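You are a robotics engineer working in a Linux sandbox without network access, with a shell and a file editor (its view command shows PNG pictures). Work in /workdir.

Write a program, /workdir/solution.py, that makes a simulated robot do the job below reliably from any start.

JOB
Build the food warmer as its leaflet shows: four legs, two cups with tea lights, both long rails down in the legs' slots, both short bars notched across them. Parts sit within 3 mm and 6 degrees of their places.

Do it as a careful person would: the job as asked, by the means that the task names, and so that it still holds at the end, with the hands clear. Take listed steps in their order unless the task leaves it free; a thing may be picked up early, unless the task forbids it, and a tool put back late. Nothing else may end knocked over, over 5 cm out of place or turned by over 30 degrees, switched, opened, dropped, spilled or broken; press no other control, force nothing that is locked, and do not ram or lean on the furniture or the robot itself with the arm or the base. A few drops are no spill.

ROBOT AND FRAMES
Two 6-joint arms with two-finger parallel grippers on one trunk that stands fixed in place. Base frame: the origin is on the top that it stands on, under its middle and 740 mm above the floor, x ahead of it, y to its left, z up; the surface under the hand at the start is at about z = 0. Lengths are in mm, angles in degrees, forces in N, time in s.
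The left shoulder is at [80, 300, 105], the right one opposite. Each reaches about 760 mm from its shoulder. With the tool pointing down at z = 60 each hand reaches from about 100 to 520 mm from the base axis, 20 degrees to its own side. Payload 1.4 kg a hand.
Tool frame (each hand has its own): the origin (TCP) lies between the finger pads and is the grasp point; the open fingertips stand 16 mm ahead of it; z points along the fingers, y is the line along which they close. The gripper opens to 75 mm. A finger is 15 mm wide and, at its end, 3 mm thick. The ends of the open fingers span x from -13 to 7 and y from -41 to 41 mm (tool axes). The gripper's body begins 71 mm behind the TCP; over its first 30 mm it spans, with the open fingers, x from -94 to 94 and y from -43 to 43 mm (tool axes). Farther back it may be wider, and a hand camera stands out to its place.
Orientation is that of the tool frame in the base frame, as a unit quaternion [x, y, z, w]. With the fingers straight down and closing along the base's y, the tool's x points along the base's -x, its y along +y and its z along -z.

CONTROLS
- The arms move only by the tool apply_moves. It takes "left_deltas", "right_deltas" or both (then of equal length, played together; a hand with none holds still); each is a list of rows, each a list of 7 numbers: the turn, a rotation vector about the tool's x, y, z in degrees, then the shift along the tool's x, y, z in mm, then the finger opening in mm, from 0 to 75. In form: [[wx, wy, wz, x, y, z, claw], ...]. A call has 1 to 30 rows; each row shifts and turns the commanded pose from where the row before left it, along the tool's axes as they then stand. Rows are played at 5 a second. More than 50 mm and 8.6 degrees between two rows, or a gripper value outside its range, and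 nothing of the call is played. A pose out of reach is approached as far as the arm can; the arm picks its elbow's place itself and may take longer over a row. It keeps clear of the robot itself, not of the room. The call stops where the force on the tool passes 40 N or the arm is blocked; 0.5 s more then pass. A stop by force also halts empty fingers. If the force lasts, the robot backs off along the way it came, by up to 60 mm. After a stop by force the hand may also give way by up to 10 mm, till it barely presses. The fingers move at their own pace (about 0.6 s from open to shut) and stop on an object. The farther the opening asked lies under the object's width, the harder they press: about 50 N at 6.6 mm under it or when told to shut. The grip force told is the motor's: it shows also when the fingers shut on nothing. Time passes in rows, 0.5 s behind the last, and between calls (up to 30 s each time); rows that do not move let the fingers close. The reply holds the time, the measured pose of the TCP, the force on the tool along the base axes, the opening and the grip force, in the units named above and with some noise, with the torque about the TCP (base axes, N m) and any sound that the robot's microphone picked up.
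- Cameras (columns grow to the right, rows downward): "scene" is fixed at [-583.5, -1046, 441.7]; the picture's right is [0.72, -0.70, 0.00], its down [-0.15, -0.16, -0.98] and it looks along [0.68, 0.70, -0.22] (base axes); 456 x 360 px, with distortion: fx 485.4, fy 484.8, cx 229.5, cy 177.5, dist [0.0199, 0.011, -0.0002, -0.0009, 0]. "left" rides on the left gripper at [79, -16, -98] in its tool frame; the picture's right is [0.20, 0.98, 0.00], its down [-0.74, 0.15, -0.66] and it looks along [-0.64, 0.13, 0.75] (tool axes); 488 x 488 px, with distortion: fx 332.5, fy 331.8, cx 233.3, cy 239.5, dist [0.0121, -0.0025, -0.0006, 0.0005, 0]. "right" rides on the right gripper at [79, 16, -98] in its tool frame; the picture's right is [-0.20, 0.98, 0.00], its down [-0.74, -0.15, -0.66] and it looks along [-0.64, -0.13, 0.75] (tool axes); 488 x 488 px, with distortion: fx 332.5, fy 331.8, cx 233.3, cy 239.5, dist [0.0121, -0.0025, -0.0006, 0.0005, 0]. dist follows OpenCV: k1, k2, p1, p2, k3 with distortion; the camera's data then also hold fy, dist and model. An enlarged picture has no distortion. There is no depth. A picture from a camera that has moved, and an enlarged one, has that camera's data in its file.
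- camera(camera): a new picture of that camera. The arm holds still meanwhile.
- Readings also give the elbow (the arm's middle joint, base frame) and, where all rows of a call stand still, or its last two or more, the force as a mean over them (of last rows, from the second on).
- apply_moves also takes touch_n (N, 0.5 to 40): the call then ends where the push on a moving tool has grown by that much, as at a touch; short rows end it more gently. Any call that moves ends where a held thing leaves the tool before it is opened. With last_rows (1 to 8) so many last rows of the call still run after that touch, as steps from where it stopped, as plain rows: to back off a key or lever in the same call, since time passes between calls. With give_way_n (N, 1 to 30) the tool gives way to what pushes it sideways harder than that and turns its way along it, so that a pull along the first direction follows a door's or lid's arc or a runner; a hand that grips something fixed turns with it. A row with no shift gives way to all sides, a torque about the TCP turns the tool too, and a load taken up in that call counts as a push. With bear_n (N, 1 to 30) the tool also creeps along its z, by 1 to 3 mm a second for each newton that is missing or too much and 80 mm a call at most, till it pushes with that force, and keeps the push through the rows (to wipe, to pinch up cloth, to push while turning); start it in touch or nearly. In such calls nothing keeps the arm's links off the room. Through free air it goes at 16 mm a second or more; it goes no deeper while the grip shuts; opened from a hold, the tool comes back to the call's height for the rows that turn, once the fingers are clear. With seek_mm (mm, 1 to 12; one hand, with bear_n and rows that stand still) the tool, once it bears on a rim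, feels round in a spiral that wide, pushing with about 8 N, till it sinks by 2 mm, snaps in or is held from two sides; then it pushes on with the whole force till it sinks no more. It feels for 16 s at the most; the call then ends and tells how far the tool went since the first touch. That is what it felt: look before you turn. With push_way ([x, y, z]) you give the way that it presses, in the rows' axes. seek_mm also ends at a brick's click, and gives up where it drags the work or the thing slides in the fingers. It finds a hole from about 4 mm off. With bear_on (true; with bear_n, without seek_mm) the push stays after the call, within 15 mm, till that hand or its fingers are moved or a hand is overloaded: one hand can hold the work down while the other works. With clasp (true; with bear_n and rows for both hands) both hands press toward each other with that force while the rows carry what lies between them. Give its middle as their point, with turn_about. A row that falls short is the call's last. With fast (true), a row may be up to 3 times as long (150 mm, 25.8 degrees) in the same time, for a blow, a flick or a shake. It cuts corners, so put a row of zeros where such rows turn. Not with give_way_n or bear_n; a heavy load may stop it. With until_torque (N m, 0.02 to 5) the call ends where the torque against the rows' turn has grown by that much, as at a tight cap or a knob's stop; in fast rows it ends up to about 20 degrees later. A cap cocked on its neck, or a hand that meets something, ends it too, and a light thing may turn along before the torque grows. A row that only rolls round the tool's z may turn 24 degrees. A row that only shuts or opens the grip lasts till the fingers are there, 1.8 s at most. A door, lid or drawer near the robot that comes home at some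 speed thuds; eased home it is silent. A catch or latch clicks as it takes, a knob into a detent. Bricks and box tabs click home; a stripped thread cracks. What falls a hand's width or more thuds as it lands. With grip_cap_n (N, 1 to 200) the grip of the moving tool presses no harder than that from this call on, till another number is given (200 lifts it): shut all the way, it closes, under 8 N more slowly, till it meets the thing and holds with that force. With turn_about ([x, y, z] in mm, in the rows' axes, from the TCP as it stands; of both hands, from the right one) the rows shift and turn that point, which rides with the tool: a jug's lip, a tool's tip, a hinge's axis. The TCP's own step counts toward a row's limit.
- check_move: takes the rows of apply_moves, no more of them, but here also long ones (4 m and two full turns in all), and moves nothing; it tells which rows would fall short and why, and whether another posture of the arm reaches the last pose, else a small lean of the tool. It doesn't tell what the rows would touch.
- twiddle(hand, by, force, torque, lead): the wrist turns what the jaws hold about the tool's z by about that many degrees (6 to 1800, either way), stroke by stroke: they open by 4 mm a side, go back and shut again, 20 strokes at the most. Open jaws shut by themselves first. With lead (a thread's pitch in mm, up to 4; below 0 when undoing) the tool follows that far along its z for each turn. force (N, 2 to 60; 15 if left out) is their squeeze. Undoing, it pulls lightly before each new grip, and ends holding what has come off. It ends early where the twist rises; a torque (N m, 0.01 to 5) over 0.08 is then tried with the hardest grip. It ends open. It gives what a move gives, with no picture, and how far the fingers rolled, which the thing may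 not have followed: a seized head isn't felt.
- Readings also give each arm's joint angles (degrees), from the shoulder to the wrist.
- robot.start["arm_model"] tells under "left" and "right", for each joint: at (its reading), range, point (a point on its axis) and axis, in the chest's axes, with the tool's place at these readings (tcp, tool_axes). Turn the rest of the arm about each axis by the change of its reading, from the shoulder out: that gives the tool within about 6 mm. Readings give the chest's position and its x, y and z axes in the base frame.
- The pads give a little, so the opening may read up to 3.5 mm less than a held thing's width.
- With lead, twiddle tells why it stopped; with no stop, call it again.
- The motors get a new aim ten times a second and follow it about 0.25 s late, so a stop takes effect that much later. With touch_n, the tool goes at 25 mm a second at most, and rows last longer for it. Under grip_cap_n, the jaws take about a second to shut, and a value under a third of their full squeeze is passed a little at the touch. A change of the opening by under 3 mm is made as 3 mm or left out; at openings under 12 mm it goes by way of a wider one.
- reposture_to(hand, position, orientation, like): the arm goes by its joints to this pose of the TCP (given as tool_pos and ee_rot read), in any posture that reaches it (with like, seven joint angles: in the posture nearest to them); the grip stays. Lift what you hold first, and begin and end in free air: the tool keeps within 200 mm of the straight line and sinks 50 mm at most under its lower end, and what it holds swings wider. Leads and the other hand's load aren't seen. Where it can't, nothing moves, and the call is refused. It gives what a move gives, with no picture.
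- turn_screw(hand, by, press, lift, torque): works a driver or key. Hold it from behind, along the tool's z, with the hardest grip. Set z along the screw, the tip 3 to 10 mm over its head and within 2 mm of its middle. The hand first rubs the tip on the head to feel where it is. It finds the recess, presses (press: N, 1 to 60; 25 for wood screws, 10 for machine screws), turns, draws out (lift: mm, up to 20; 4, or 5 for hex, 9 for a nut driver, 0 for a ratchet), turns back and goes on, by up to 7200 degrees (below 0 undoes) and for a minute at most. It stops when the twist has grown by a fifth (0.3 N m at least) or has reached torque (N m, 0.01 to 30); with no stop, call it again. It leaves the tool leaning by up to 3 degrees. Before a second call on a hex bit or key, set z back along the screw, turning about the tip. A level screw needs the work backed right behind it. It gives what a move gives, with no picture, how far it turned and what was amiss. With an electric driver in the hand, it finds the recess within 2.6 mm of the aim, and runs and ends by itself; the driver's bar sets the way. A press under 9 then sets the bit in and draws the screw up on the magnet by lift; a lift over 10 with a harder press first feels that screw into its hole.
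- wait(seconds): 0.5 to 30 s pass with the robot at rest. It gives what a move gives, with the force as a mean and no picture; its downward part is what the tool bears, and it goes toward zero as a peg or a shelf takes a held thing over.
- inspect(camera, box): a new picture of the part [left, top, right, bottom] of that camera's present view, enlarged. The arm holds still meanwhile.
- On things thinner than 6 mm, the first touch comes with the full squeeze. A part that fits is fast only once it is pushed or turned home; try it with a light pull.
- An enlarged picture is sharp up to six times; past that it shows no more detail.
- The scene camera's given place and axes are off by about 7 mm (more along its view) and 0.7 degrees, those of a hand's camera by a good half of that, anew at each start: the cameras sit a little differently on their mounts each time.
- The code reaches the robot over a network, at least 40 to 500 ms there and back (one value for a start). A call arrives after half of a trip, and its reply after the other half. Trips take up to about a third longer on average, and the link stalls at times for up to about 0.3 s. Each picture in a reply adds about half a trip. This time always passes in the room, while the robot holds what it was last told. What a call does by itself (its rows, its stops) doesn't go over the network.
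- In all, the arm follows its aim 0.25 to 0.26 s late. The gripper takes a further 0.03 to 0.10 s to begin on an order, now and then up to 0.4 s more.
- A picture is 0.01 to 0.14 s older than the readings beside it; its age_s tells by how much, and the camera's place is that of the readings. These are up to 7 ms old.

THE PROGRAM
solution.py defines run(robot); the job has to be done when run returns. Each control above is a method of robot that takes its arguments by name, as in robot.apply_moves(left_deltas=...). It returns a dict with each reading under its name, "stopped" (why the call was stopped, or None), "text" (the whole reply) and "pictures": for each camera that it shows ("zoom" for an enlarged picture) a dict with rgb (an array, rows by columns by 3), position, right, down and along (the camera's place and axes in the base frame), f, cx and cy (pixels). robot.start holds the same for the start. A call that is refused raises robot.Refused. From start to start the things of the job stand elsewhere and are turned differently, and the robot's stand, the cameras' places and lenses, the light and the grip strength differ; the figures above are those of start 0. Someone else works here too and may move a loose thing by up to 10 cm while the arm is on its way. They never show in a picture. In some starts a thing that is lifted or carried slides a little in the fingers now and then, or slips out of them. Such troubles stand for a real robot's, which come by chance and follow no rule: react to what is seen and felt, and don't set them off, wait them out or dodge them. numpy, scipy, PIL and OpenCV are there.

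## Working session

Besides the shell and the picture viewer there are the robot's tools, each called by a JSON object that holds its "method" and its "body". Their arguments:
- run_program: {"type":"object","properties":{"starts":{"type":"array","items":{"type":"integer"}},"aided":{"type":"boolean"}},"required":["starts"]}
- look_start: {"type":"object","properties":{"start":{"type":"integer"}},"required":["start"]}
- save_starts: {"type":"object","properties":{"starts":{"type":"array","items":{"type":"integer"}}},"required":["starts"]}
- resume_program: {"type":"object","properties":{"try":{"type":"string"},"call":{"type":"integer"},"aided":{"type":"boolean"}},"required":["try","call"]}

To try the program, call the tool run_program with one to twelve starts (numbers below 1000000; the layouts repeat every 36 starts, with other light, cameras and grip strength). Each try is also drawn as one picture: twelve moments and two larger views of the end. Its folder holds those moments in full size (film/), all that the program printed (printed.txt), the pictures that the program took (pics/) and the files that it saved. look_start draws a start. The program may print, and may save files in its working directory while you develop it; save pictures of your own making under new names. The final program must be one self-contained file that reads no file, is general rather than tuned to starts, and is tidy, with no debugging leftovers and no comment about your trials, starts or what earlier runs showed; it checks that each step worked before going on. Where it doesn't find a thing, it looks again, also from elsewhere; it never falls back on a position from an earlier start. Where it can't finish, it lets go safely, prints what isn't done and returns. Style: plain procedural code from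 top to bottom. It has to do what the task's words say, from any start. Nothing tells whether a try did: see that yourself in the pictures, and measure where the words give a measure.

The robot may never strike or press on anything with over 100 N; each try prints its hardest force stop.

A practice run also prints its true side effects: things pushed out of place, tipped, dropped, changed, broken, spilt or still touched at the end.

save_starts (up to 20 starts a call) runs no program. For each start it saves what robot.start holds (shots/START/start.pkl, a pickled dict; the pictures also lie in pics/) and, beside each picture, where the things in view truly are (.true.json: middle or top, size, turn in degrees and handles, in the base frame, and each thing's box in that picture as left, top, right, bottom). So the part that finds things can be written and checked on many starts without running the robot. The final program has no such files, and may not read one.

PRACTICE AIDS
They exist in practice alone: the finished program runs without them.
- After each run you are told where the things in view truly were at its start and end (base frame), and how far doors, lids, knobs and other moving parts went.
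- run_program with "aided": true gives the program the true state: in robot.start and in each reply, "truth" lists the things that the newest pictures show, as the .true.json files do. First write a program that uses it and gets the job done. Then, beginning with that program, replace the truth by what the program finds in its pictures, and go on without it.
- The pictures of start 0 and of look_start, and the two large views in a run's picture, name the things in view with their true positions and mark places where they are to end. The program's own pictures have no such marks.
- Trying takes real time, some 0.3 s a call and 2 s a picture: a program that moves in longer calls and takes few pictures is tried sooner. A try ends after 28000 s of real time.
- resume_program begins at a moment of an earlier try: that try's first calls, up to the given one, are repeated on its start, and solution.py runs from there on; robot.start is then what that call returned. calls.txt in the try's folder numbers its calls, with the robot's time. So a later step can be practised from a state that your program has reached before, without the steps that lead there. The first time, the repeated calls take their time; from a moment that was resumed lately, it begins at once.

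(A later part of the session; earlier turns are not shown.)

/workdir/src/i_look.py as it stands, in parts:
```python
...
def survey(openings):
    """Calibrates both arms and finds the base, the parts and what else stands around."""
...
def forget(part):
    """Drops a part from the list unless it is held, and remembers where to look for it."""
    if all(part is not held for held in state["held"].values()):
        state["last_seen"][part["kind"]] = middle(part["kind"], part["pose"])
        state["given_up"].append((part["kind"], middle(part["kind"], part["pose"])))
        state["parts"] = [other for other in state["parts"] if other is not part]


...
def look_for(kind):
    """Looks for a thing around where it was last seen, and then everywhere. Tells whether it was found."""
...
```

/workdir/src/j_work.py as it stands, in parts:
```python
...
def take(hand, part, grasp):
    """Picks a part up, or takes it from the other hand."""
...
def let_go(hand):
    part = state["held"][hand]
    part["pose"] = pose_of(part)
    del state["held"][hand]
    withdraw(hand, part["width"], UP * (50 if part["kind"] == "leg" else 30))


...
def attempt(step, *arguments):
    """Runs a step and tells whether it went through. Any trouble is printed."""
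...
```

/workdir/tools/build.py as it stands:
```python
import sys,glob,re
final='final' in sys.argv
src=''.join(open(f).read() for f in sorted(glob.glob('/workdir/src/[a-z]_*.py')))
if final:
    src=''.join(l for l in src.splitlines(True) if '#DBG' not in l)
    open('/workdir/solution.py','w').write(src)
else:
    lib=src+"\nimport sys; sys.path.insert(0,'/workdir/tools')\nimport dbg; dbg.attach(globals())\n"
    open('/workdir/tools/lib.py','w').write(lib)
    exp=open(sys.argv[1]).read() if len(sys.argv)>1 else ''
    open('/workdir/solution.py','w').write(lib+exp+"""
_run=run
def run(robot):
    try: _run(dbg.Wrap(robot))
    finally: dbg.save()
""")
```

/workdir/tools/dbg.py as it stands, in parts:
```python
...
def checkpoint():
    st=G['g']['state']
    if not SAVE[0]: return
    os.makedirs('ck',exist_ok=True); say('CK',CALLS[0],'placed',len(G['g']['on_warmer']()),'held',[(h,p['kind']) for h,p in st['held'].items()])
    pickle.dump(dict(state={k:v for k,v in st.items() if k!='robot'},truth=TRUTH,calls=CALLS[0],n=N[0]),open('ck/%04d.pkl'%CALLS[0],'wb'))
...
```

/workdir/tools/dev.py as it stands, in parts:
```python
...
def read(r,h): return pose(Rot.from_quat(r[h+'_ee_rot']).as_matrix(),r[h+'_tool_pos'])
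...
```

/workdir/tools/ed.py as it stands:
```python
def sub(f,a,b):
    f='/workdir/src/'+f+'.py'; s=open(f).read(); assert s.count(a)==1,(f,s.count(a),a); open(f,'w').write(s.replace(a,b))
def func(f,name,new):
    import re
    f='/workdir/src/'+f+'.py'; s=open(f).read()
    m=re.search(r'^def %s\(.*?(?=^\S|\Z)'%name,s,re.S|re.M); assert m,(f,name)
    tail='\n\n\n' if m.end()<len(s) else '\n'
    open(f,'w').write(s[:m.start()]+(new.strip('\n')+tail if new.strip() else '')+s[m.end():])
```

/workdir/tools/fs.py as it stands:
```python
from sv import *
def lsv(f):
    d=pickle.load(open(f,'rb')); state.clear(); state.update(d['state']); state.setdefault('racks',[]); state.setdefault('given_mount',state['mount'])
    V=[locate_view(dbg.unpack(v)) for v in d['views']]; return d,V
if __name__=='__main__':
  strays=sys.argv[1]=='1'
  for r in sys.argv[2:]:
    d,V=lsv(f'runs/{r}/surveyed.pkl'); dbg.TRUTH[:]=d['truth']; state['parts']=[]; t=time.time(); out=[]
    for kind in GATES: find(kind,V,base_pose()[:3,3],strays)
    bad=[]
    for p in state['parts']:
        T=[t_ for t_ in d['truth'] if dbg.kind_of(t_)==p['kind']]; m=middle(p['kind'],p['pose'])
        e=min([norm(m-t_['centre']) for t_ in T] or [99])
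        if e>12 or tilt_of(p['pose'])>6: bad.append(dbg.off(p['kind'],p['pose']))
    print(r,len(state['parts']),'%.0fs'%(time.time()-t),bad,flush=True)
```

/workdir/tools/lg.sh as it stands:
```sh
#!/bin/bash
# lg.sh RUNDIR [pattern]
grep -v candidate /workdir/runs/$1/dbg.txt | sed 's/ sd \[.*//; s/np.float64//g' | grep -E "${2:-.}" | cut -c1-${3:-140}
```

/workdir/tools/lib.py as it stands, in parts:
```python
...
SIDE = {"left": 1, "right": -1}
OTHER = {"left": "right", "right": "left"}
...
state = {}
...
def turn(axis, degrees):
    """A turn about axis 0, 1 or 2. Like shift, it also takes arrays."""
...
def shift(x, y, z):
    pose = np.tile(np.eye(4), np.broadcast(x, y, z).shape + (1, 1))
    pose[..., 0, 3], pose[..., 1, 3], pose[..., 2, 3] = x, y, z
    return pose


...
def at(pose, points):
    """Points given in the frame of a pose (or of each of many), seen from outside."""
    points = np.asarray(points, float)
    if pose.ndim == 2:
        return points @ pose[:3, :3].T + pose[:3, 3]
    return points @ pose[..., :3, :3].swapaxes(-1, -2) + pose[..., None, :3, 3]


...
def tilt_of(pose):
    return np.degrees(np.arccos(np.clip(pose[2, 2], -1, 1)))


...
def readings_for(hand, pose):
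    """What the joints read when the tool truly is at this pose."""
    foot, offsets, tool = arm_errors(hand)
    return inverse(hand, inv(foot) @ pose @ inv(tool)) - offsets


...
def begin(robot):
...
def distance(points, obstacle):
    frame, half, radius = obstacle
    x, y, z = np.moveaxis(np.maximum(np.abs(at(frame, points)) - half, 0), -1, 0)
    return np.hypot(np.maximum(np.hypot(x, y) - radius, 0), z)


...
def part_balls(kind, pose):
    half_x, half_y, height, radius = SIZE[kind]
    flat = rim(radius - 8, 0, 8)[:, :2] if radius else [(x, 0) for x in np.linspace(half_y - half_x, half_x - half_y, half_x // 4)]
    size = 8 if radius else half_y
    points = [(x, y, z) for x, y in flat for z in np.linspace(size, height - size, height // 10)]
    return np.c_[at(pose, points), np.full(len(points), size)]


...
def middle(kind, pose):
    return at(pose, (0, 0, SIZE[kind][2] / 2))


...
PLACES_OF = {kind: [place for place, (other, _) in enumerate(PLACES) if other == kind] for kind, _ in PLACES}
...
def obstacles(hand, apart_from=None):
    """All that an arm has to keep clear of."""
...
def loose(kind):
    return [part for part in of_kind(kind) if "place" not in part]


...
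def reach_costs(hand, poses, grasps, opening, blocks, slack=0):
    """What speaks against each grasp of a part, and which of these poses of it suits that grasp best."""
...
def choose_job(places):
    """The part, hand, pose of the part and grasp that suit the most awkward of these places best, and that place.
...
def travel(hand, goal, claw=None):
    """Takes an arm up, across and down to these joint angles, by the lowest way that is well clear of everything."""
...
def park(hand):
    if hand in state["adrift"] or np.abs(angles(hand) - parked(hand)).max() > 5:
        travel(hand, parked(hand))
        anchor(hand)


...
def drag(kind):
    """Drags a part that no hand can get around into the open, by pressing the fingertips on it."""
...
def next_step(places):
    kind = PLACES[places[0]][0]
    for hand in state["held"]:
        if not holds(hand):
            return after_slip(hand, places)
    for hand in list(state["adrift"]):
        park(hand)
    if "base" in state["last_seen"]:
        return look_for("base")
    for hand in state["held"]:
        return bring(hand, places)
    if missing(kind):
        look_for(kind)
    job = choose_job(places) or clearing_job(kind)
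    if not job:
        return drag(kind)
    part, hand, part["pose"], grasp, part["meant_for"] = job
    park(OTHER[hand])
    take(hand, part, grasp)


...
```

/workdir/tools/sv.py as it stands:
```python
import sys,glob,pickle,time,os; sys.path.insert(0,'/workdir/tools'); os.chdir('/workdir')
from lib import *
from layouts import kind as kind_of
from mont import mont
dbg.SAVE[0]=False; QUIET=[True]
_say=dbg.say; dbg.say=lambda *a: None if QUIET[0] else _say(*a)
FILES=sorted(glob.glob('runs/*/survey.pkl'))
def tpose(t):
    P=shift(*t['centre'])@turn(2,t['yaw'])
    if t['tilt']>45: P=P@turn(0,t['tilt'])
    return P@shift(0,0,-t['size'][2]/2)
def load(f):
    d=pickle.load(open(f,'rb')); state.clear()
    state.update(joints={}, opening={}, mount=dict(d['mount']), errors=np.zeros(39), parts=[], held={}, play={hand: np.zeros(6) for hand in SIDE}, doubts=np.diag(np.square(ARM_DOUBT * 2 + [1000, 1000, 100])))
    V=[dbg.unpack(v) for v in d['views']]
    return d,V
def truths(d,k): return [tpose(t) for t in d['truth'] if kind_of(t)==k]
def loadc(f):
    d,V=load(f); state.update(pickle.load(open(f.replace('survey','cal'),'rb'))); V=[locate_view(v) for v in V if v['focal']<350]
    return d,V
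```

```bash
cd /workdir && cat > exp/drag.py <<'EOF'


def run(robot):
    begin(robot)
    survey((75, 75, 10))

    def report(kind):
        for hand in SIDE:
            attempt(park, hand)
        part = max(loose(kind), key=lambda part: part.get("dragged", 0))
        dbg.say("EXPECT", kind, middle(kind, part["pose"]))
        forget(part)
        look_for(kind)

    real_plans = drag_plans
    def marked(hand, part):
        return real_plans(hand, part) if kind in ("cup", "light") or tilt_of(part["pose"]) > 40 else []
    globals()["drag_plans"] = marked
    real_approach = approach
    def noting(hand, part, *a):
        part["dragged"] = dbg.CALLS[0]
        return real_approach(hand, part, *a)
    globals()["approach"] = noting
    for kind in ("cup", "light", "bar", "rail", "leg"):
        if kind not in ("cup", "light"):
            part, hand, part["pose"], grasp, _ = choose_job(PLACES_OF[kind])
            part["meant_for"] = 0
            park(OTHER[hand])
            take(hand, part, grasp)
            if hand not in state["held"]:
                continue
            blocks = obstacles(hand)
            x, y, yaw = state["random"].uniform((150, state["stretch"][0], 0), (470, state["stretch"][1], 360), (600, 3)).T
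            spots = shift(x, y, 35) @ turn(2, yaw) @ turn(0, 40)
            points = at(spots, part_balls(kind, np.eye(4))[:, :3])
            gaps = np.min([distance(points, other).min(1) for other in blocks], 0)
            costs, poses = reach_costs(hand, spots[np.argsort(-gaps)[:30]], inv(part["in_hand"])[None], 40, blocks)
            travel(hand, readings_for(hand, poses[0] @ inv(part["in_hand"])))
            let_go(hand)
            forget(part)
            look_for(kind)
        dbg.checkpoint()
        for _ in range(3):
            before = [part["pose"] for part in loose(kind)]
            attempt(drag, kind)
            if len(before) != len(loose(kind)) or max(norm(a[:3, 3] - part["pose"][:3, 3]) for a, part in zip(before, loose(kind))) > 25:
                break
        attempt(report, kind)
EOF
python tools/build.py exp/drag.py; sed -n '/^def take/,/^def drag/p' src/j_work.py | tail -14
```

```text
    relax(hand, claw=0, rest=6, grip_cap_n=GRIP[kind])
    dbg.say("gripped", kind, state["opening"][hand])  #DBG
    if not (2 if part["meant_for"] is None else width - 4) < state["opening"][hand] < width + 2.5:
        withdraw(hand, max(width, state["opening"][hand]), way * 40)
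        forget(part)
        raise RuntimeError(f"the fingers missed a {kind}")
    state["held"] = {hand: part}
    part.update(in_hand=inv(grasp), grasp=grasp, width=min(width, state["opening"][hand] + 2), bias=np.zeros(3), tries=0)
    if not offered:
        part["origin"] = part["pose"]
        glide(hand, shift(0, 0, 35) @ true_pose(hand), 4, free=False)


def drag(kind):
```

{"method": "run_program", "body": {"starts": [2,9], "aided": true}}

```text
start 2: the program crashed; ended at 458 s after 159 calls; force stops 0; side effects: none; picture: runs/033_start2/film.png
truly, at the start (base frame, mm): cast iron warmer base middle [226.0, 141.0, 18.0], turned 5.0 degrees; slotted brass leg middle [366.0, 347.0, 52.0], turned -77.0 degrees; slotted brass leg middle [428.0, 361.0, 52.0], turned 13.0 degrees; slotted brass leg middle [380.0, 285.0, 52.0], turned 13.0 degrees; slotted brass leg middle [442.0, 299.0, 52.0], turned -77.0 degrees; long steel rail middle [193.0, 8.0, 12.0], turned -7.0 degrees; short copper bar middle [200.0, -153.0, 20.0], turned -101.0 degrees; red candle cup middle [218.0, 365.0, 10.0], turned 154.0 degrees; tea light middle [147.0, 415.0, 12.0], turned -94.0 degrees; long steel rail middle [451.0, 129.0, 12.0], turned 132.0 degrees; short copper bar middle [394.0, -54.0, 12.0], turned 81.0 degrees; red candle cup middle [508.0, 441.0, 10.0], turned 57.0 degrees; tea light middle [309.0, 463.0, 12.0], turned -82.0 degrees; leg rack middle [404.0, 323.0, 14.0], turned -77.0 degrees; white nozzle middle [311.0, -386.0, 28.0], turned -90.0 degrees; square post middle [435.0, -445.0, 104.0], turned -90.0 degrees
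truly, at the end (base frame, mm): cast iron warmer base middle [226.0, 141.0, 18.0], turned 5.0 degrees; slotted brass leg middle [366.0, 347.0, 52.0], turned -77.0 degrees; slotted brass leg middle [428.0, 361.0, 52.0], turned 13.0 degrees; slotted brass leg middle [380.0, 285.0, 52.0], turned 13.0 degrees; slotted brass leg middle [442.0, 299.0, 52.0], turned -77.0 degrees; long steel rail middle [193.0, 8.0, 12.0], turned -7.0 degrees; short copper bar middle [200.0, -153.0, 20.0], turned -101.0 degrees; red candle cup middle [218.0, 365.0, 10.0], turned 154.0 degrees; tea light middle [147.0, 415.0, 12.0], turned -94.0 degrees; long steel rail middle [451.0, 129.0, 12.0], turned 132.0 degrees; short copper bar middle [327.0, -182.0, 20.0], turned -59.0 degrees; red candle cup middle [520.0, 442.0, 10.0], turned 56.0 degrees; tea light middle [310.0, 463.0, 12.0], turned -82.0 degrees; square post middle [435.0, -445.0, 104.0], turned -90.0 degrees; square post middle [435.0, -545.0, 104.0], turned -90.0 degrees; round plunger rod middle [435.0, -495.0, 72.0], turned -90.0 degrees
no bar is within reach
Traceback (most recent call last):
  File "solution.py", line 2066, in run
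    try: _run(dbg.Wrap(robot))
         ~~~~^^^^^^^^^^^^^^^^^
  File "solution.py", line 2062, in run
    attempt(report, kind)
    ~~~~~~~^^^^^^^^^^^^^^
  File "solution.py", line 1981, in attempt
    step(*arguments)
    ~~~~^^^^^^^^^^^^
  File "solution.py", line 2024, in report
    part = max(loose(kind), key=lambda part: part.get("dragged", 0))
ValueError: max() iterable argument is empty

start 9: the program ran to its end; ended at 928 s after 331 calls; force stops 0; side effects: none; picture: runs/033_start9/film.png
truly, at the start (base frame, mm): cast iron warmer base middle [226.0, 129.0, 18.0], turned -114.0 degrees; slotted brass leg middle [286.0, 413.0, 52.0], turned -80.0 degrees; slotted brass leg middle [350.0, 424.0, 52.0], turned 10.0 degrees; slotted brass leg middle [297.0, 350.0, 52.0], turned 10.0 degrees; slotted brass leg middle [360.0, 361.0, 52.0], turned -80.0 degrees; long steel rail middle [493.0, 56.0, 12.0], turned 172.0 degrees; short copper bar middle [235.0, -57.0, 12.0], turned -163.0 degrees; red candle cup middle [520.0, 234.0, 10.0], turned -30.0 degrees; tea light middle [426.0, 263.0, 12.0], turned 85.0 degrees; long steel rail middle [161.0, -119.0, 12.0], turned -2.0 degrees; short copper bar middle [355.0, -159.0, 20.0], turned -101.0 degrees; red candle cup middle [440.0, 144.0, 10.0], turned -157.0 degrees; tea light middle [194.0, 358.0, 12.0], turned -168.0 degrees; white nozzle middle [311.0, -386.0, 28.0], turned -90.0 degrees; square post middle [435.0, -445.0, 104.0], turned -90.0 degrees; leg rack middle [323.0, 387.0, 14.0], turned -80.0 degrees
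truly, at the end (base frame, mm): cast iron warmer base middle [226.0, 129.0, 18.0], turned -114.0 degrees; slotted brass leg middle [157.0, 20.0, 19.0], turned 169.0 degrees; slotted brass leg middle [350.0, 424.0, 52.0], turned 10.0 degrees; slotted brass leg middle [297.0, 350.0, 52.0], turned 10.0 degrees; slotted brass leg middle [360.0, 361.0, 52.0], turned -80.0 degrees; long steel rail middle [493.0, 56.0, 12.0], turned 172.0 degrees; short copper bar middle [207.0, -212.0, 3.0], turned 48.0 degrees; red candle cup middle [520.0, 234.0, 10.0], turned -30.0 degrees; tea light middle [420.0, 341.0, 12.0], turned 93.0 degrees; long steel rail middle [351.0, -53.0, 3.0], turned 11.0 degrees; short copper bar middle [355.0, -159.0, 20.0], turned -101.0 degrees; red candle cup middle [439.0, 163.0, 10.0], turned -157.0 degrees; tea light middle [194.0, 358.0, 12.0], turned -168.0 degrees; bar rack middle [374.0, -162.0, 9.0], turned -101.0 degrees; white nozzle middle [311.0, -386.0, 28.0], turned -90.0 degrees; nozzle cradle middle [321.0, -385.0, 14.0], turned -90.0 degrees
a light is no longer where it was
```

```bash
cd /workdir && for r in 033_start2 033_start9; do tools/lg.sh $r "DRAG|EXPECT|TROUBLE|sight|candidate|gripped" 150; echo; done
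```

```text
[ 82  176s] DRAG cup left [35.  0.  0.]
[ 85  196s] sight 0.83 cup(508,443) e[0. 2. 2.] y0 t1
[ 89  202s] sight 0.82 cup(509,443) e[1. 2. 3.] y0 t1
[ 94  213s] EXPECT cup [543.8  442.83  12.63]
[103  262s] DRAG light left [-13.39 -32.34   0.  ]
[106  281s] sight 0.76 light(309,467) e[0. 4. 2.] y0 t1
[110  287s] sight 0.76 light(309,466) e[0. 3. 2.] y0 t1
[115  295s] EXPECT light [295.97 433.33  13.82]
[131  347s] sight 0.74 bar(395,-53) e[ 1.  1. -2.] y-0 t1
[135  354s] sight 0.77 bar(394,-53) e[ 0.  1. -1.] y0 t1
[139  358s] gripped bar 5.50
[156  417s] TROUBLE no bar is within reach

[ 81  162s] DRAG cup left [ 0. 35.  0.]
[ 84  181s] sight 0.83 cup(441,146) e[1. 2. 1.] y0 t0
[ 88  189s] sight 0.82 cup(442,146) e[2. 2. 1.] y0 t0
[ 93  199s] EXPECT cup [441.59 180.52  10.88]
[101  250s] DRAG light left [13.39 32.34  0.  ]
[104  267s] sight 0.83 light(427,265) e[1. 2. 1.] y0 t0
[108  275s] sight 0.04 light(429,266) e[3. 3. 3.] y0 t179
[108  275s] TROUBLE a light is no longer where it was
[111  279s] EXPECT light [196.32 363.12  12.66]
[137  340s] sight 0.73 bar(238,-54) e[3. 3. 2.] y-0 t0
[141  347s] sight 0.76 bar(236,-55) e[1. 2. 1.] y-0 t0
[145  350s] gripped bar 5.50
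[178  415s] DRAG bar right [ 13.39 -32.34   0.  ]
[182  432s] sight 0.65 bar(203,-210) e[-4.  0.  0.] y-0 t94
[186  439s] sight 0.74 bar(203,-209) e[-4.  1.  1.] y-0 t88
[193  448s] EXPECT bar [ 216.52 -241.65    3.82]
[219  509s] sight 0.65 rail(161,-116) e[0. 3. 0.] y-0 t1
[223  514s] sight 0.64 rail(161,-117) e[ 0.  2. -0.] y-0 t1
[225  517s] gripped rail 5.20
[241  576s] DRAG rail right [32.34 13.39  0.  ]
[244  593s] sight 0.67 rail(347,-54) e[-0.  1. -1.] y-1 t88
[248  600s] sight 0.61 rail(345,-53) e[-2.  2. -1.] y-1 t89
[256  610s] EXPECT rail [377.42 -39.96   1.97]
[270  679s] sight 0.68 leg(287,416) e[1. 3. 2.] y-1 t2
[274  685s] sight 0.64 leg(287,416) e[1. 3. 3.] y-1 t2
[278  690s] gripped leg 17.80
[297  753s] DRAG leg left [-13.39 -32.34   0.  ]
[303  776s] sight 0.53 leg(172,18) e[ 15.  -2. -14.] y30 t94
[303  782s] DRAG leg right [-13.39 -32.34   0.  ]
[309  795s] sight 0.56 leg(154,28) e[ -3.   8. -11.] y3 t82
[309  800s] DRAG leg right [ -0. -35.   0.]
[312  808s] sight 0.81 leg(155,23) e[-2.  3. -2.] y0 t78
[316  814s] sight 0.77 leg(157,21) e[-0.  1. -0.] y-0 t77
[323  825s] EXPECT leg [156.86 -13.79  18.99]
```

```bash
cd /workdir && python - <<'EOF'
import sys; sys.path.insert(0,'tools')
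from ed import *
func('j_work','drag','')
func('g_plan','drag_plans','')
sub('j_work','''    if not job:
        return drag(kind)
''','''    if not job:
        for part in loose(kind):
            forget(part)
        raise RuntimeError(f"no {kind} is within reach")
''')
EOF
tail -c 300 src/g_plan.py | cat -A | tail -5; python - <<'EOF'
s=open('/workdir/src/g_plan.py').read().rstrip('\n')+'\n'; open('/workdir/src/g_plan.py','w').write(s)
EOF
python tools/build.py exp/plain.py; (python tools/fs.py 0 028_start32 028_start33 028_start35 028_start8 028_start17 030_start36 030_start41 033_start2 > /tmp/a.txt 2>&1 & python tools/fs.py 0 028_start22 028_start4 028_start6 028_start14 028_start28 030_start39 030_start43 033_start9 > /tmp/b.txt 2>&1; wait); cat /tmp/a.txt /tmp/b.txt
```

```text
        jobs += [(costs[i], part, hand, poses[i], grasps[i], None) for i in np.flatnonzero(costs < np.inf)]$
    dbg.say("clearing", kind, len(jobs))  #DBG$
    return min(jobs, key=cost_of, default=(np.inf,))[1:]$
$
$
028_start32 12 38s ['leg(291,687) e[-4. 11. -1.] y-0 t0', 'bar(303,178) e[-4. 11. -3.] y1 t0']
028_start33 12 40s []
028_start35 12 39s []
028_start8 12 43s []
028_start17 12 38s ['cup(215,253) e[  2. -11.  -8.] y0 t0']
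030_start36 12 37s []
030_start41 12 39s []
033_start2 12 42s []
028_start22 12 45s []
028_start4 12 38s []
028_start6 12 40s ['rail(450,-230) e[-2.  0. -0.] y-0 t91']
028_start14 12 38s ['rail(449,-245) e[ 0.  0. -4.] y0 t111']
028_start28 12 38s []
030_start39 12 37s []
030_start43 12 40s []
033_start9 12 40s []
```

```bash
cd /workdir && (timeout 560 python tools/lk.py leg,rail,bar '0[23][0789]*' 0/2 > /tmp/a.txt 2>&1 &  timeout 560 python tools/lk.py leg,rail,bar '0[23][0789]*' 1/2 > /tmp/b.txt 2>&1; wait); cat /tmp/a.txt /tmp/b.txt | sort | cut -c1-190
```

```text
027_start28/0728 11 18s ['bar(110,-273) e[-21.  -1.   4.] y-1 t0'] TRUE [369  84  94]t0 [ 131 -272   12]t0
027_start32/0317 4 23s ['leg(341,707) e[-12.   5.   1.] y-1 t3'] TRUE [347 320  83]t1 [347 320  57]t0 [353 702  52]t0 [397 493  57]t0 [379 644  52]t0
027_start32/0341 4 26s ['leg(337,707) e[-15.   5.   3.] y1 t4'] TRUE [347 320  57]t0 [352 702  52]t0 [397 493  57]t0 [379 644  52]t0
027_start32/0397 4 18s ['leg(338,710) e[-14.   8.   2.] y2 t5'] TRUE [230 351 147]t1 [240 351  84]t3 [347 320  57]t0 [352 702  52]t0 [397 493  57]t0 [240 352  57]t0
027_start33/0479 4 37s ['rail(431,-208) e[-2. -6. -2.] y-0 t60'] TRUE [354 136 113]t1 [ 403 -190   20]t0 [ 433 -202    8]t63
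027_start33/0488 4 38s ['rail(432,-207) e[-1. -5. -2.] y-1 t61'] TRUE [ 403 -190   20]t0 [ 433 -202    8]t63
027_start33/0499 4 33s ['rail(431,-207) e[-2. -5. -2.] y-1 t61'] TRUE [ 403 -190   20]t0 [ 433 -202    8]t63
027_start33/0511 4 36s ['rail(432,-207) e[-1. -5. -1.] y-0 t62'] TRUE [ 433 -202    8]t63
027_start33/0521 4 35s ['rail(433,-207) e[ 0. -5. -4.] y-0 t61'] TRUE [ 433 -202    8]t63
027_start33/0532 4 33s ['rail(432,-208) e[-1. -6. -1.] y-1 t60'] TRUE [ 433 -202    8]t63
027_start33/0543 4 32s ['rail(433,-208) e[ 0. -6. -0.] y-1 t61'] TRUE [ 433 -202    8]t63
027_start33/0551 4 34s ['rail(431,-208) e[-2. -6. -1.] y-0 t61'] TRUE [ 433 -202    8]t63
027_start33/0560 4 30s ['rail(432,-208) e[-1. -6. -0.] y-1 t59'] TRUE [ 433 -202    8]t63
027_start33/0571 4 26s ['rail(433,-206) e[ 0. -4. -3.] y-0 t61'] TRUE [ 433 -202    8]t63
027_start33/0581 4 28s ['rail(431,-207) e[-2. -5. -3.] y-0 t62'] TRUE [ 433 -202    8]t63
028_start14/0451 4 29s ['rail(449,-245) e[ 0. -0. -0.] y0 t112'] TRUE [363  10 114]t3 [ 449 -245    7]t112
028_start14/0475 4 31s ['rail(448,-246) e[-1. -1. -2.] y0 t113'] TRUE [ 449 -245    7]t112
028_start14/0524 11 25s ['rail(178,174) e[-1.  1.  3.] y-1 t91'] TRUE [ 449 -245    7]t112 [179 173   3]t90
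030_start41/0264 4 19s ['leg(393,363) e[-1. -0.  0.] y-1 t0'] TRUE [394 363  52]t0
030_start41/0423 4 26s ['leg(426,272) e[-1.  1. -2.] y19 t100'] TRUE [277  46  84]t1 [470 315  52]t0 [427 271  30]t100
030_start41/0465 1 5s ['leg(308,217) e[-1.  2.  1.] y-0 t95'] TRUE [427 271  30]t100 [176 -55 305]t82 [309 215  26]t90
030_start41/0491 4 20s ['leg(273,430) e[-1.  0. -0.] y-46 t89'] TRUE [176 -55 305]t82 [309 215  26]t90 [274 430   9]t90
030_start41/0677 4 32s ['bar(278,-9) e[-0. -0. -0.] y-0 t0'] TRUE [ 158 -121   12]t0 [278  -9  12]t0
030_start43/0517 4 32s ['rail(304,-26) e[-2.  0. -3.] y-0 t54'] TRUE [ 337 -244   20]t0 [306 -26  22]t54
030_start43/0542 4 27s ['rail(269,293) e[-1.  2.  1.] y-1 t0'] TRUE [306 -26  22]t54 [270 291  12]t0
030_start43/0603 4 30s ['bar(217,-13) e[ 1. -0. -1.] y0 t93'] TRUE [211  31  12]t0 [216 -13   3]t90
030_start45/0292 4 20s ['leg(369,129) e[-2.  1.  2.] y0 t90'] TRUE [350 424  52]t0 [371 128   9]t90
030_start45/0318 4 24s ['leg(315,266) e[1. 3. 1.] y50 t90'] TRUE [297 350  52]t0 [314 263   9]t90
030_start45/0343 4 15s ['leg(359,361) e[ 1.  2. -1.] y-1 t1'] TRUE [297 350  52]t0 [358 359  52]t0
030_start45/0408 4 26s ['leg(366,134) e[ 1. -0. -1.] y0 t89'] TRUE [240  25  85]t1 [371 128   9]t90 [365 134   9]t90
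030_start48/0337 4 23s ['leg(447,154) e[ 2.  1. -4.] y16 t86'] TRUE [372 217  52]t0 [445 153   9]t90
030_start48/0565 4 31s ['rail(428,-275) e[-0. -1.  0.] y-0 t90'] TRUE [335  41 112]t1 [ 394 -271   12]t0 [ 428 -274    3]t90
```

```bash
cd /workdir && cat > exp/drops.py <<'EOF'

PATIENCE = 22
dbg.HAZARD[:] = 1, 4
EOF
python tools/build.py exp/drops.py
```

```text
(no output)
```

{"method": "run_program", "body": {"starts": [28,64,50,53,57,61], "aided": true}}

```text
start 28: the program ran to its end; ended at 2019 s after 885 calls; force stops 0; side effects: none; picture: runs/034_start28/film.png
truly, at the start (base frame, mm): cast iron warmer base middle [368.0, 42.0, 18.0], turned -91.0 degrees; slotted brass leg middle [448.0, 293.0, 52.0], turned -93.0 degrees; slotted brass leg middle [512.0, 289.0, 52.0], turned -3.0 degrees; slotted brass leg middle [445.0, 229.0, 52.0], turned -3.0 degrees; slotted brass leg middle [508.0, 225.0, 52.0], turned -93.0 degrees; long steel rail middle [357.0, -256.0, 20.0], turned -86.0 degrees; short copper bar middle [277.0, -261.0, 20.0], turned -86.0 degrees; long steel rail middle [416.0, -275.0, 20.0], turned -104.0 degrees; short copper bar middle [131.0, -272.0, 12.0], turned 92.0 degrees; red candle cup middle [521.0, 89.0, 10.0], turned 62.0 degrees; tea light middle [207.0, -91.0, 12.0], turned -7.0 degrees; leg rack middle [478.0, 259.0, 14.0], turned -93.0 degrees; bar rack middle [337.0, -257.0, 9.0], turned -86.0 degrees; warmer leaflet middle [583.0, -315.0, 133.0], turned -90.0 degrees; white nozzle middle [311.0, -486.0, 28.0], turned -90.0 degrees; nozzle cradle middle [321.0, -485.0, 14.0], turned -90.0 degrees
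truly, at the end (base frame, mm): cast iron warmer base middle [368.0, 42.0, 18.0], turned -91.0 degrees; slotted brass leg middle [310.0, -47.0, 57.0], turned -91.0 degrees; slotted brass leg middle [314.0, 133.0, 57.0], turned -91.0 degrees; slotted brass leg middle [425.0, 131.0, 57.0], turned -91.0 degrees; slotted brass leg middle [422.0, -49.0, 57.0], turned -91.0 degrees; long steel rail middle [312.0, 42.0, 94.0], turned -91.0 degrees; short copper bar middle [369.0, 83.0, 94.0], turned 179.0 degrees; red candle cup middle [366.0, 2.0, 23.0], turned -53.0 degrees; tea light middle [369.0, 82.0, 30.0], turned 44.0 degrees; long steel rail middle [424.0, 40.0, 94.0], turned -91.0 degrees; short copper bar middle [367.0, 0.0, 94.0], turned -1.0 degrees; red candle cup middle [369.0, 82.0, 23.0], turned 61.0 degrees; tea light middle [366.0, 3.0, 30.0], turned -38.0 degrees; square post middle [435.0, -545.0, 104.0], turned -90.0 degrees; square post middle [435.0, -645.0, 104.0], turned -90.0 degrees; round plunger rod middle [435.0, -595.0, 72.0], turned -90.0 degrees
the left arm did not get through: FORCED the held thing left the tool
the right arm did not get through: FORCED the held thing left the tool
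the right arm did not get through: FORCED the held thing left the tool
a rail is no longer where it was
the left arm did not get through: FORCED the held thing left the tool
a rail does not go in
the left arm did not get through: it fell short
the left arm did not get through: it fell short
The food warmer is built.

start 64: the program ran to its end; ended at 1031 s after 436 calls; force stops 0; side effects: none; picture: runs/034_start64/film.png
truly, at the start (base frame, mm): cast iron warmer base middle [368.0, 42.0, 18.0], turned -91.0 degrees; slotted brass leg middle [448.0, 293.0, 52.0], turned -93.0 degrees; slotted brass leg middle [512.0, 289.0, 52.0], turned -3.0 degrees; slotted brass leg middle [445.0, 229.0, 52.0], turned -3.0 degrees; slotted brass leg middle [508.0, 225.0, 52.0], turned -93.0 degrees; long steel rail middle [357.0, -256.0, 20.0], turned -86.0 degrees; short copper bar middle [277.0, -261.0, 20.0], turned -86.0 degrees; red candle cup middle [251.0, 213.0, 10.0], turned 2.0 degrees; tea light middle [119.0, 24.0, 12.0], turned 150.0 degrees; long steel rail middle [416.0, -275.0, 20.0], turned -104.0 degrees; short copper bar middle [131.0, -272.0, 12.0], turned 92.0 degrees; red candle cup middle [521.0, 89.0, 10.0], turned 62.0 degrees; tea light middle [207.0, -91.0, 12.0], turned -7.0 degrees; leg rack middle [478.0, 259.0, 14.0], turned -93.0 degrees; bar rack middle [337.0, -257.0, 9.0], turned -86.0 degrees; warmer leaflet middle [583.0, -315.0, 133.0], turned -90.0 degrees
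truly, at the end (base frame, mm): cast iron warmer base middle [368.0, 42.0, 18.0], turned -91.0 degrees; slotted brass leg middle [429.0, 168.0, 31.0], turned 179.0 degrees; slotted brass leg middle [310.0, -47.0, 57.0], turned -91.0 degrees; slotted brass leg middle [421.0, -49.0, 57.0], turned -91.0 degrees; long steel rail middle [357.0, -256.0, 20.0], turned -86.0 degrees; short copper bar middle [277.0, -261.0, 20.0], turned -86.0 degrees; red candle cup middle [366.0, 3.0, 23.0], turned -44.0 degrees; tea light middle [366.0, 4.0, 30.0], turned 32.0 degrees; long steel rail middle [416.0, -275.0, 20.0], turned -104.0 degrees; short copper bar middle [131.0, -272.0, 12.0], turned 92.0 degrees; red candle cup middle [368.0, 81.0, 23.0], turned 64.0 degrees; tea light middle [368.0, 82.0, 30.0], turned 18.0 degrees; square post middle [435.0, -545.0, 104.0], turned -90.0 degrees; square post middle [435.0, -645.0, 104.0], turned -90.0 degrees; round plunger rod middle [435.0, -595.0, 72.0], turned -90.0 degrees; white nozzle middle [311.0, -486.0, 28.0], turned -90.0 degrees
truly, parts that move: third window handle turns from 0 (shut) to 90 (open) degrees: 0 at the start, 0 to 0 on the way, 0 at the end
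the left arm did not get through: FORCED the held thing left the tool
the left arm did not get through: FORCED the held thing left the tool
the left arm did not get through: FORCED the held thing left the tool
there is no place to put a leg down
there is no place to put a leg down
there is no place to put a leg down
there is no place to put a leg down
there is no place to put a leg down
there is no place to put a leg down
there is no place to put a leg down
there is no place to put a leg down
there is no place to put a leg down
there is no place to put a leg down
there is no place to put a leg down
there is no place to put a leg down
there is no place to put a leg down
there is no place to put a leg down
there is no place to put a leg down
there is no place to put a leg down
there is no place to put a leg down
there is no place to put a leg down
Not in place: leg, leg, rail, rail, bar, bar

start 50: the program ran to its end; ended at 1792 s after 779 calls; force stops 0; side effects: none; picture: runs/034_start50/film.png
truly, at the start (base frame, mm): cast iron warmer base middle [308.0, 11.0, 18.0], turned -90.0 degrees; slotted brass leg middle [373.0, 245.0, 52.0], turned -97.0 degrees; slotted brass leg middle [436.0, 237.0, 52.0], turned -7.0 degrees; slotted brass leg middle [365.0, 181.0, 52.0], turned -7.0 degrees; slotted brass leg middle [429.0, 174.0, 52.0], turned -97.0 degrees; long steel rail middle [365.0, -266.0, 20.0], turned -94.0 degrees; short copper bar middle [162.0, -195.0, 12.0], turned 106.0 degrees; red candle cup middle [168.0, 193.0, 10.0], turned -108.0 degrees; tea light middle [248.0, 223.0, 12.0], turned 179.0 degrees; long steel rail middle [449.0, -245.0, 7.0], turned -104.0 degrees; short copper bar middle [325.0, -263.0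, 20.0], turned -94.0 degrees; red candle cup middle [503.0, 60.0, 10.0], turned 173.0 degrees; tea light middle [150.0, 67.0, 12.0], turned 46.0 degrees; bar rack middle [345.0, -265.0, 9.0], turned -94.0 degrees; leg rack middle [401.0, 209.0, 14.0], turned -97.0 degrees; warmer leaflet middle [583.0, -315.0, 133.0], turned -90.0 degrees
truly, at the end (base frame, mm): 
truly, parts that move: third window handle turns from 0 (shut) to 90 (open) degrees: 0 at the start, 0 to 0 on the way, 0 at the end
the left arm did not get through: FORCED the held thing left the tool
the left arm did not get through: FORCED the held thing left the tool
a leg does not sit in its place
the right arm did not get through: stopped in row 17 (right hand): the arm was blocked; the commanded pose is now the measured one
the right arm did not get through: stopped in row 15 (right hand): the arm was blocked (forearm on something outside); the commanded pose is now the measured one
something is in the way to a rail
something is in the way to a rail
something is in the way to a rail
the right arm did not get through: FORCED the held thing left the tool
the rail has moved in the hand
the rail has moved in the hand
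the rail has moved in the hand
the rail has moved in the hand
the rail has moved in the hand
a rail is no longer where it was
Not in place: rail, bar, bar

start 53: the program ran to its end; ended at 1681 s after 740 calls; force stops 0; side effects: none; picture: runs/034_start53/film.png
truly, at the start (base frame, mm): cast iron warmer base middle [458.0, 44.0, 18.0], turned -3.0 degrees; slotted brass leg middle [371.0, 306.0, 52.0], turned -99.0 degrees; slotted brass leg middle [434.0, 296.0, 52.0], turned -9.0 degrees; slotted brass leg middle [361.0, 242.0, 52.0], turned -9.0 degrees; slotted brass leg middle [424.0, 232.0, 52.0], turned -99.0 degrees; long steel rail middle [350.0, -233.0, 20.0], turned -118.0 degrees; short copper bar middle [280.0, -195.0, 20.0], turned -118.0 degrees; red candle cup middle [213.0, 264.0, 10.0], turned -164.0 degrees; tea light middle [563.0, 214.0, 12.0], turned -77.0 degrees; long steel rail middle [385.0, -252.0, 20.0], turned -118.0 degrees; short copper bar middle [299.0, 105.0, 12.0], turned -99.0 degrees; red candle cup middle [180.0, -117.0, 10.0], turned 66.0 degrees; tea light middle [191.0, 44.0, 12.0], turned 6.0 degrees; leg rack middle [397.0, 269.0, 14.0], turned -99.0 degrees; bar rack middle [333.0, -223.0, 9.0], turned -118.0 degrees; warmer leaflet middle [583.0, -315.0, 133.0], turned -90.0 degrees
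truly, at the end (base frame, mm): cast iron warmer base middle [458.0, 44.0, 18.0], turned -3.0 degrees; slotted brass leg middle [545.0, -16.0, 57.0], turned -3.0 degrees; slotted brass leg middle [550.0, 96.0, 57.0], turned -3.0 degrees; slotted brass leg middle [371.0, 104.0, 57.0], turned 177.0 degrees; long steel rail middle [454.0, -12.0, 94.0], turned 177.0 degrees; short copper bar middle [416.0, 46.0, 94.0], turned -93.0 degrees; red candle cup middle [417.0, 45.0, 23.0], turned 133.0 degrees; tea light middle [418.0, 46.0, 30.0], turned -139.0 degrees; long steel rail middle [461.0, 100.0, 94.0], turned 177.0 degrees; short copper bar middle [500.0, 42.0, 94.0], turned -93.0 degrees; red candle cup middle [498.0, 42.0, 23.0], turned 123.0 degrees; tea light middle [497.0, 41.0, 30.0], turned 33.0 degrees; square post middle [435.0, -545.0, 104.0], turned -90.0 degrees; square post middle [435.0, -645.0, 104.0], turned -90.0 degrees; white nozzle middle [311.0, -486.0, 28.0], turned -90.0 degrees; round plunger rod middle [435.0, -595.0, 72.0], turned -90.0 degrees
truly, parts that move: third window handle turns from 0 (shut) to 90 (open) degrees: 0 at the start, 0 to 0 on the way, 0 at the end
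the left arm did not get through: FORCED the held thing left the tool
the left arm did not get through: FORCED the held thing left the tool
the right arm did not get through: FORCED the held thing left the tool
a rail does not sit in its place
the right arm did not get through: FORCED the held thing left the tool
The food warmer is built.

start 57: the program ran to its end; ended at 1224 s after 569 calls; force stops 0; side effects: none; picture: runs/034_start57/film.png
truly, at the start (base frame, mm): cast iron warmer base middle [286.0, 132.0, 18.0], turned -159.0 degrees; slotted brass leg middle [491.0, 231.0, 52.0], turned -62.0 degrees; slotted brass leg middle [548.0, 260.0, 52.0], turned 28.0 degrees; slotted brass leg middle [520.0, 174.0, 52.0], turned 28.0 degrees; long steel rail middle [452.0, -39.0, 12.0], turned 89.0 degrees; short copper bar middle [169.0, -73.0, 12.0], turned -129.0 degrees; red candle cup middle [415.0, 417.0, 10.0], turned -110.0 degrees; tea light middle [373.0, 346.0, 12.0], turned 158.0 degrees; long steel rail middle [414.0, -216.0, 17.0], turned -84.0 degrees; short copper bar middle [325.0, -133.0, 20.0], turned -83.0 degrees; red candle cup middle [169.0, 437.0, 10.0], turned -21.0 degrees; tea light middle [224.0, 300.0, 12.0], turned 167.0 degrees; white nozzle middle [311.0, -386.0, 28.0], turned -90.0 degrees; square post middle [435.0, -445.0, 104.0], turned -90.0 degrees; nozzle cradle middle [321.0, -385.0, 14.0], turned -90.0 degrees; leg rack middle [534.0, 217.0, 14.0], turned -62.0 degrees
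truly, at the end (base frame, mm): cast iron warmer base middle [286.0, 132.0, 18.0], turned -159.0 degrees; slotted brass leg middle [390.0, 112.0, 57.0], turned 21.0 degrees; slotted brass leg middle [222.0, 47.0, 57.0], turned -159.0 degrees; slotted brass leg middle [350.0, 217.0, 57.0], turned 21.0 degrees; slotted brass leg middle [182.0, 151.0, 57.0], turned 21.0 degrees; long steel rail middle [266.0, 184.0, 94.0], turned 21.0 degrees; short copper bar middle [248.0, 117.0, 94.0], turned -69.0 degrees; red candle cup middle [324.0, 147.0, 23.0], turned -133.0 degrees; tea light middle [325.0, 147.0, 30.0], turned 75.0 degrees; long steel rail middle [307.0, 80.0, 94.0], turned 21.0 degrees; short copper bar middle [326.0, 148.0, 94.0], turned -69.0 degrees; red candle cup middle [250.0, 117.0, 23.0], turned -60.0 degrees; tea light middle [250.0, 117.0, 30.0], turned 69.0 degrees; square post middle [435.0, -445.0, 104.0], turned -90.0 degrees; square post middle [435.0, -545.0, 104.0], turned -90.0 degrees; round plunger rod middle [435.0, -495.0, 72.0], turned -90.0 degrees
truly, parts that move: third window handle turns from 0 (shut) to 90 (open) degrees: 0 at the start, 0 to 0 on the way, 0 at the end
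the left arm did not get through: FORCED the held thing left the tool
the left arm did not get through: FORCED the held thing left the tool
the right arm did not get through: FORCED the held thing left the tool
The food warmer is built.

start 61: the program ran to its end; ended at 1583 s after 734 calls; force stops 0; side effects: none; picture: runs/034_start61/film.png
truly, at the start (base frame, mm): cast iron warmer base middle [342.0, 30.0, 18.0], turned -90.0 degrees; slotted brass leg middle [324.0, 283.0, 52.0], turned -85.0 degrees; slotted brass leg middle [387.0, 289.0, 52.0], turned 5.0 degrees; slotted brass leg middle [330.0, 219.0, 52.0], turned 5.0 degrees; slotted brass leg middle [393.0, 225.0, 52.0], turned -85.0 degrees; long steel rail middle [169.0, -160.0, 12.0], turned 86.0 degrees; short copper bar middle [454.0, -268.0, 12.0], turned 99.0 degrees; red candle cup middle [188.0, 339.0, 10.0], turned -132.0 degrees; tea light middle [144.0, 152.0, 12.0], turned 39.0 degrees; long steel rail middle [401.0, -243.0, 20.0], turned -91.0 degrees; short copper bar middle [321.0, -241.0, 20.0], turned -91.0 degrees; red candle cup middle [515.0, 276.0, 10.0], turned 43.0 degrees; tea light middle [478.0, 88.0, 12.0], turned 74.0 degrees; leg rack middle [359.0, 254.0, 14.0], turned -85.0 degrees; bar rack middle [341.0, -242.0, 9.0], turned -91.0 degrees; warmer leaflet middle [583.0, -315.0, 133.0], turned -90.0 degrees
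truly, at the end (base frame, mm): cast iron warmer base middle [342.0, 30.0, 18.0], turned -90.0 degrees; slotted brass leg middle [398.0, -60.0, 57.0], turned 90.0 degrees; slotted brass leg middle [286.0, 120.0, 57.0], turned -90.0 degrees; slotted brass leg middle [286.0, -60.0, 57.0], turned 90.0 degrees; slotted brass leg middle [398.0, 120.0, 57.0], turned -90.0 degrees; long steel rail middle [399.0, 30.0, 94.0], turned 90.0 degrees; short copper bar middle [342.0, -12.0, 94.0], turned 180.0 degrees; red candle cup middle [342.0, 71.0, 23.0], turned 169.0 degrees; tea light middle [343.0, 71.0, 30.0], turned 63.0 degrees; long steel rail middle [287.0, 30.0, 94.0], turned -90.0 degrees; short copper bar middle [343.0, 73.0, 94.0], turned 180.0 degrees; red candle cup middle [343.0, -9.0, 23.0], turned 52.0 degrees; tea light middle [342.0, -9.0, 30.0], turned 104.0 degrees; square post middle [435.0, -545.0, 104.0], turned -90.0 degrees; square post middle [435.0, -645.0, 104.0], turned -90.0 degrees; round plunger rod middle [435.0, -595.0, 72.0], turned -90.0 degrees
truly, parts that move: third window handle turns from 0 (shut) to 90 (open) degrees: 0 at the start, 0 to 0 on the way, 0 at the end
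the left arm did not get through: FORCED the held thing left the tool
the left arm did not get through: FORCED the held thing left the tool
a light is no longer where it was
the left arm did not get through: FORCED the held thing left the tool
the left arm did not get through: FORCED the held thing left the tool
a leg does not sit in its place
a leg is no longer where it was
The food warmer is built.
```

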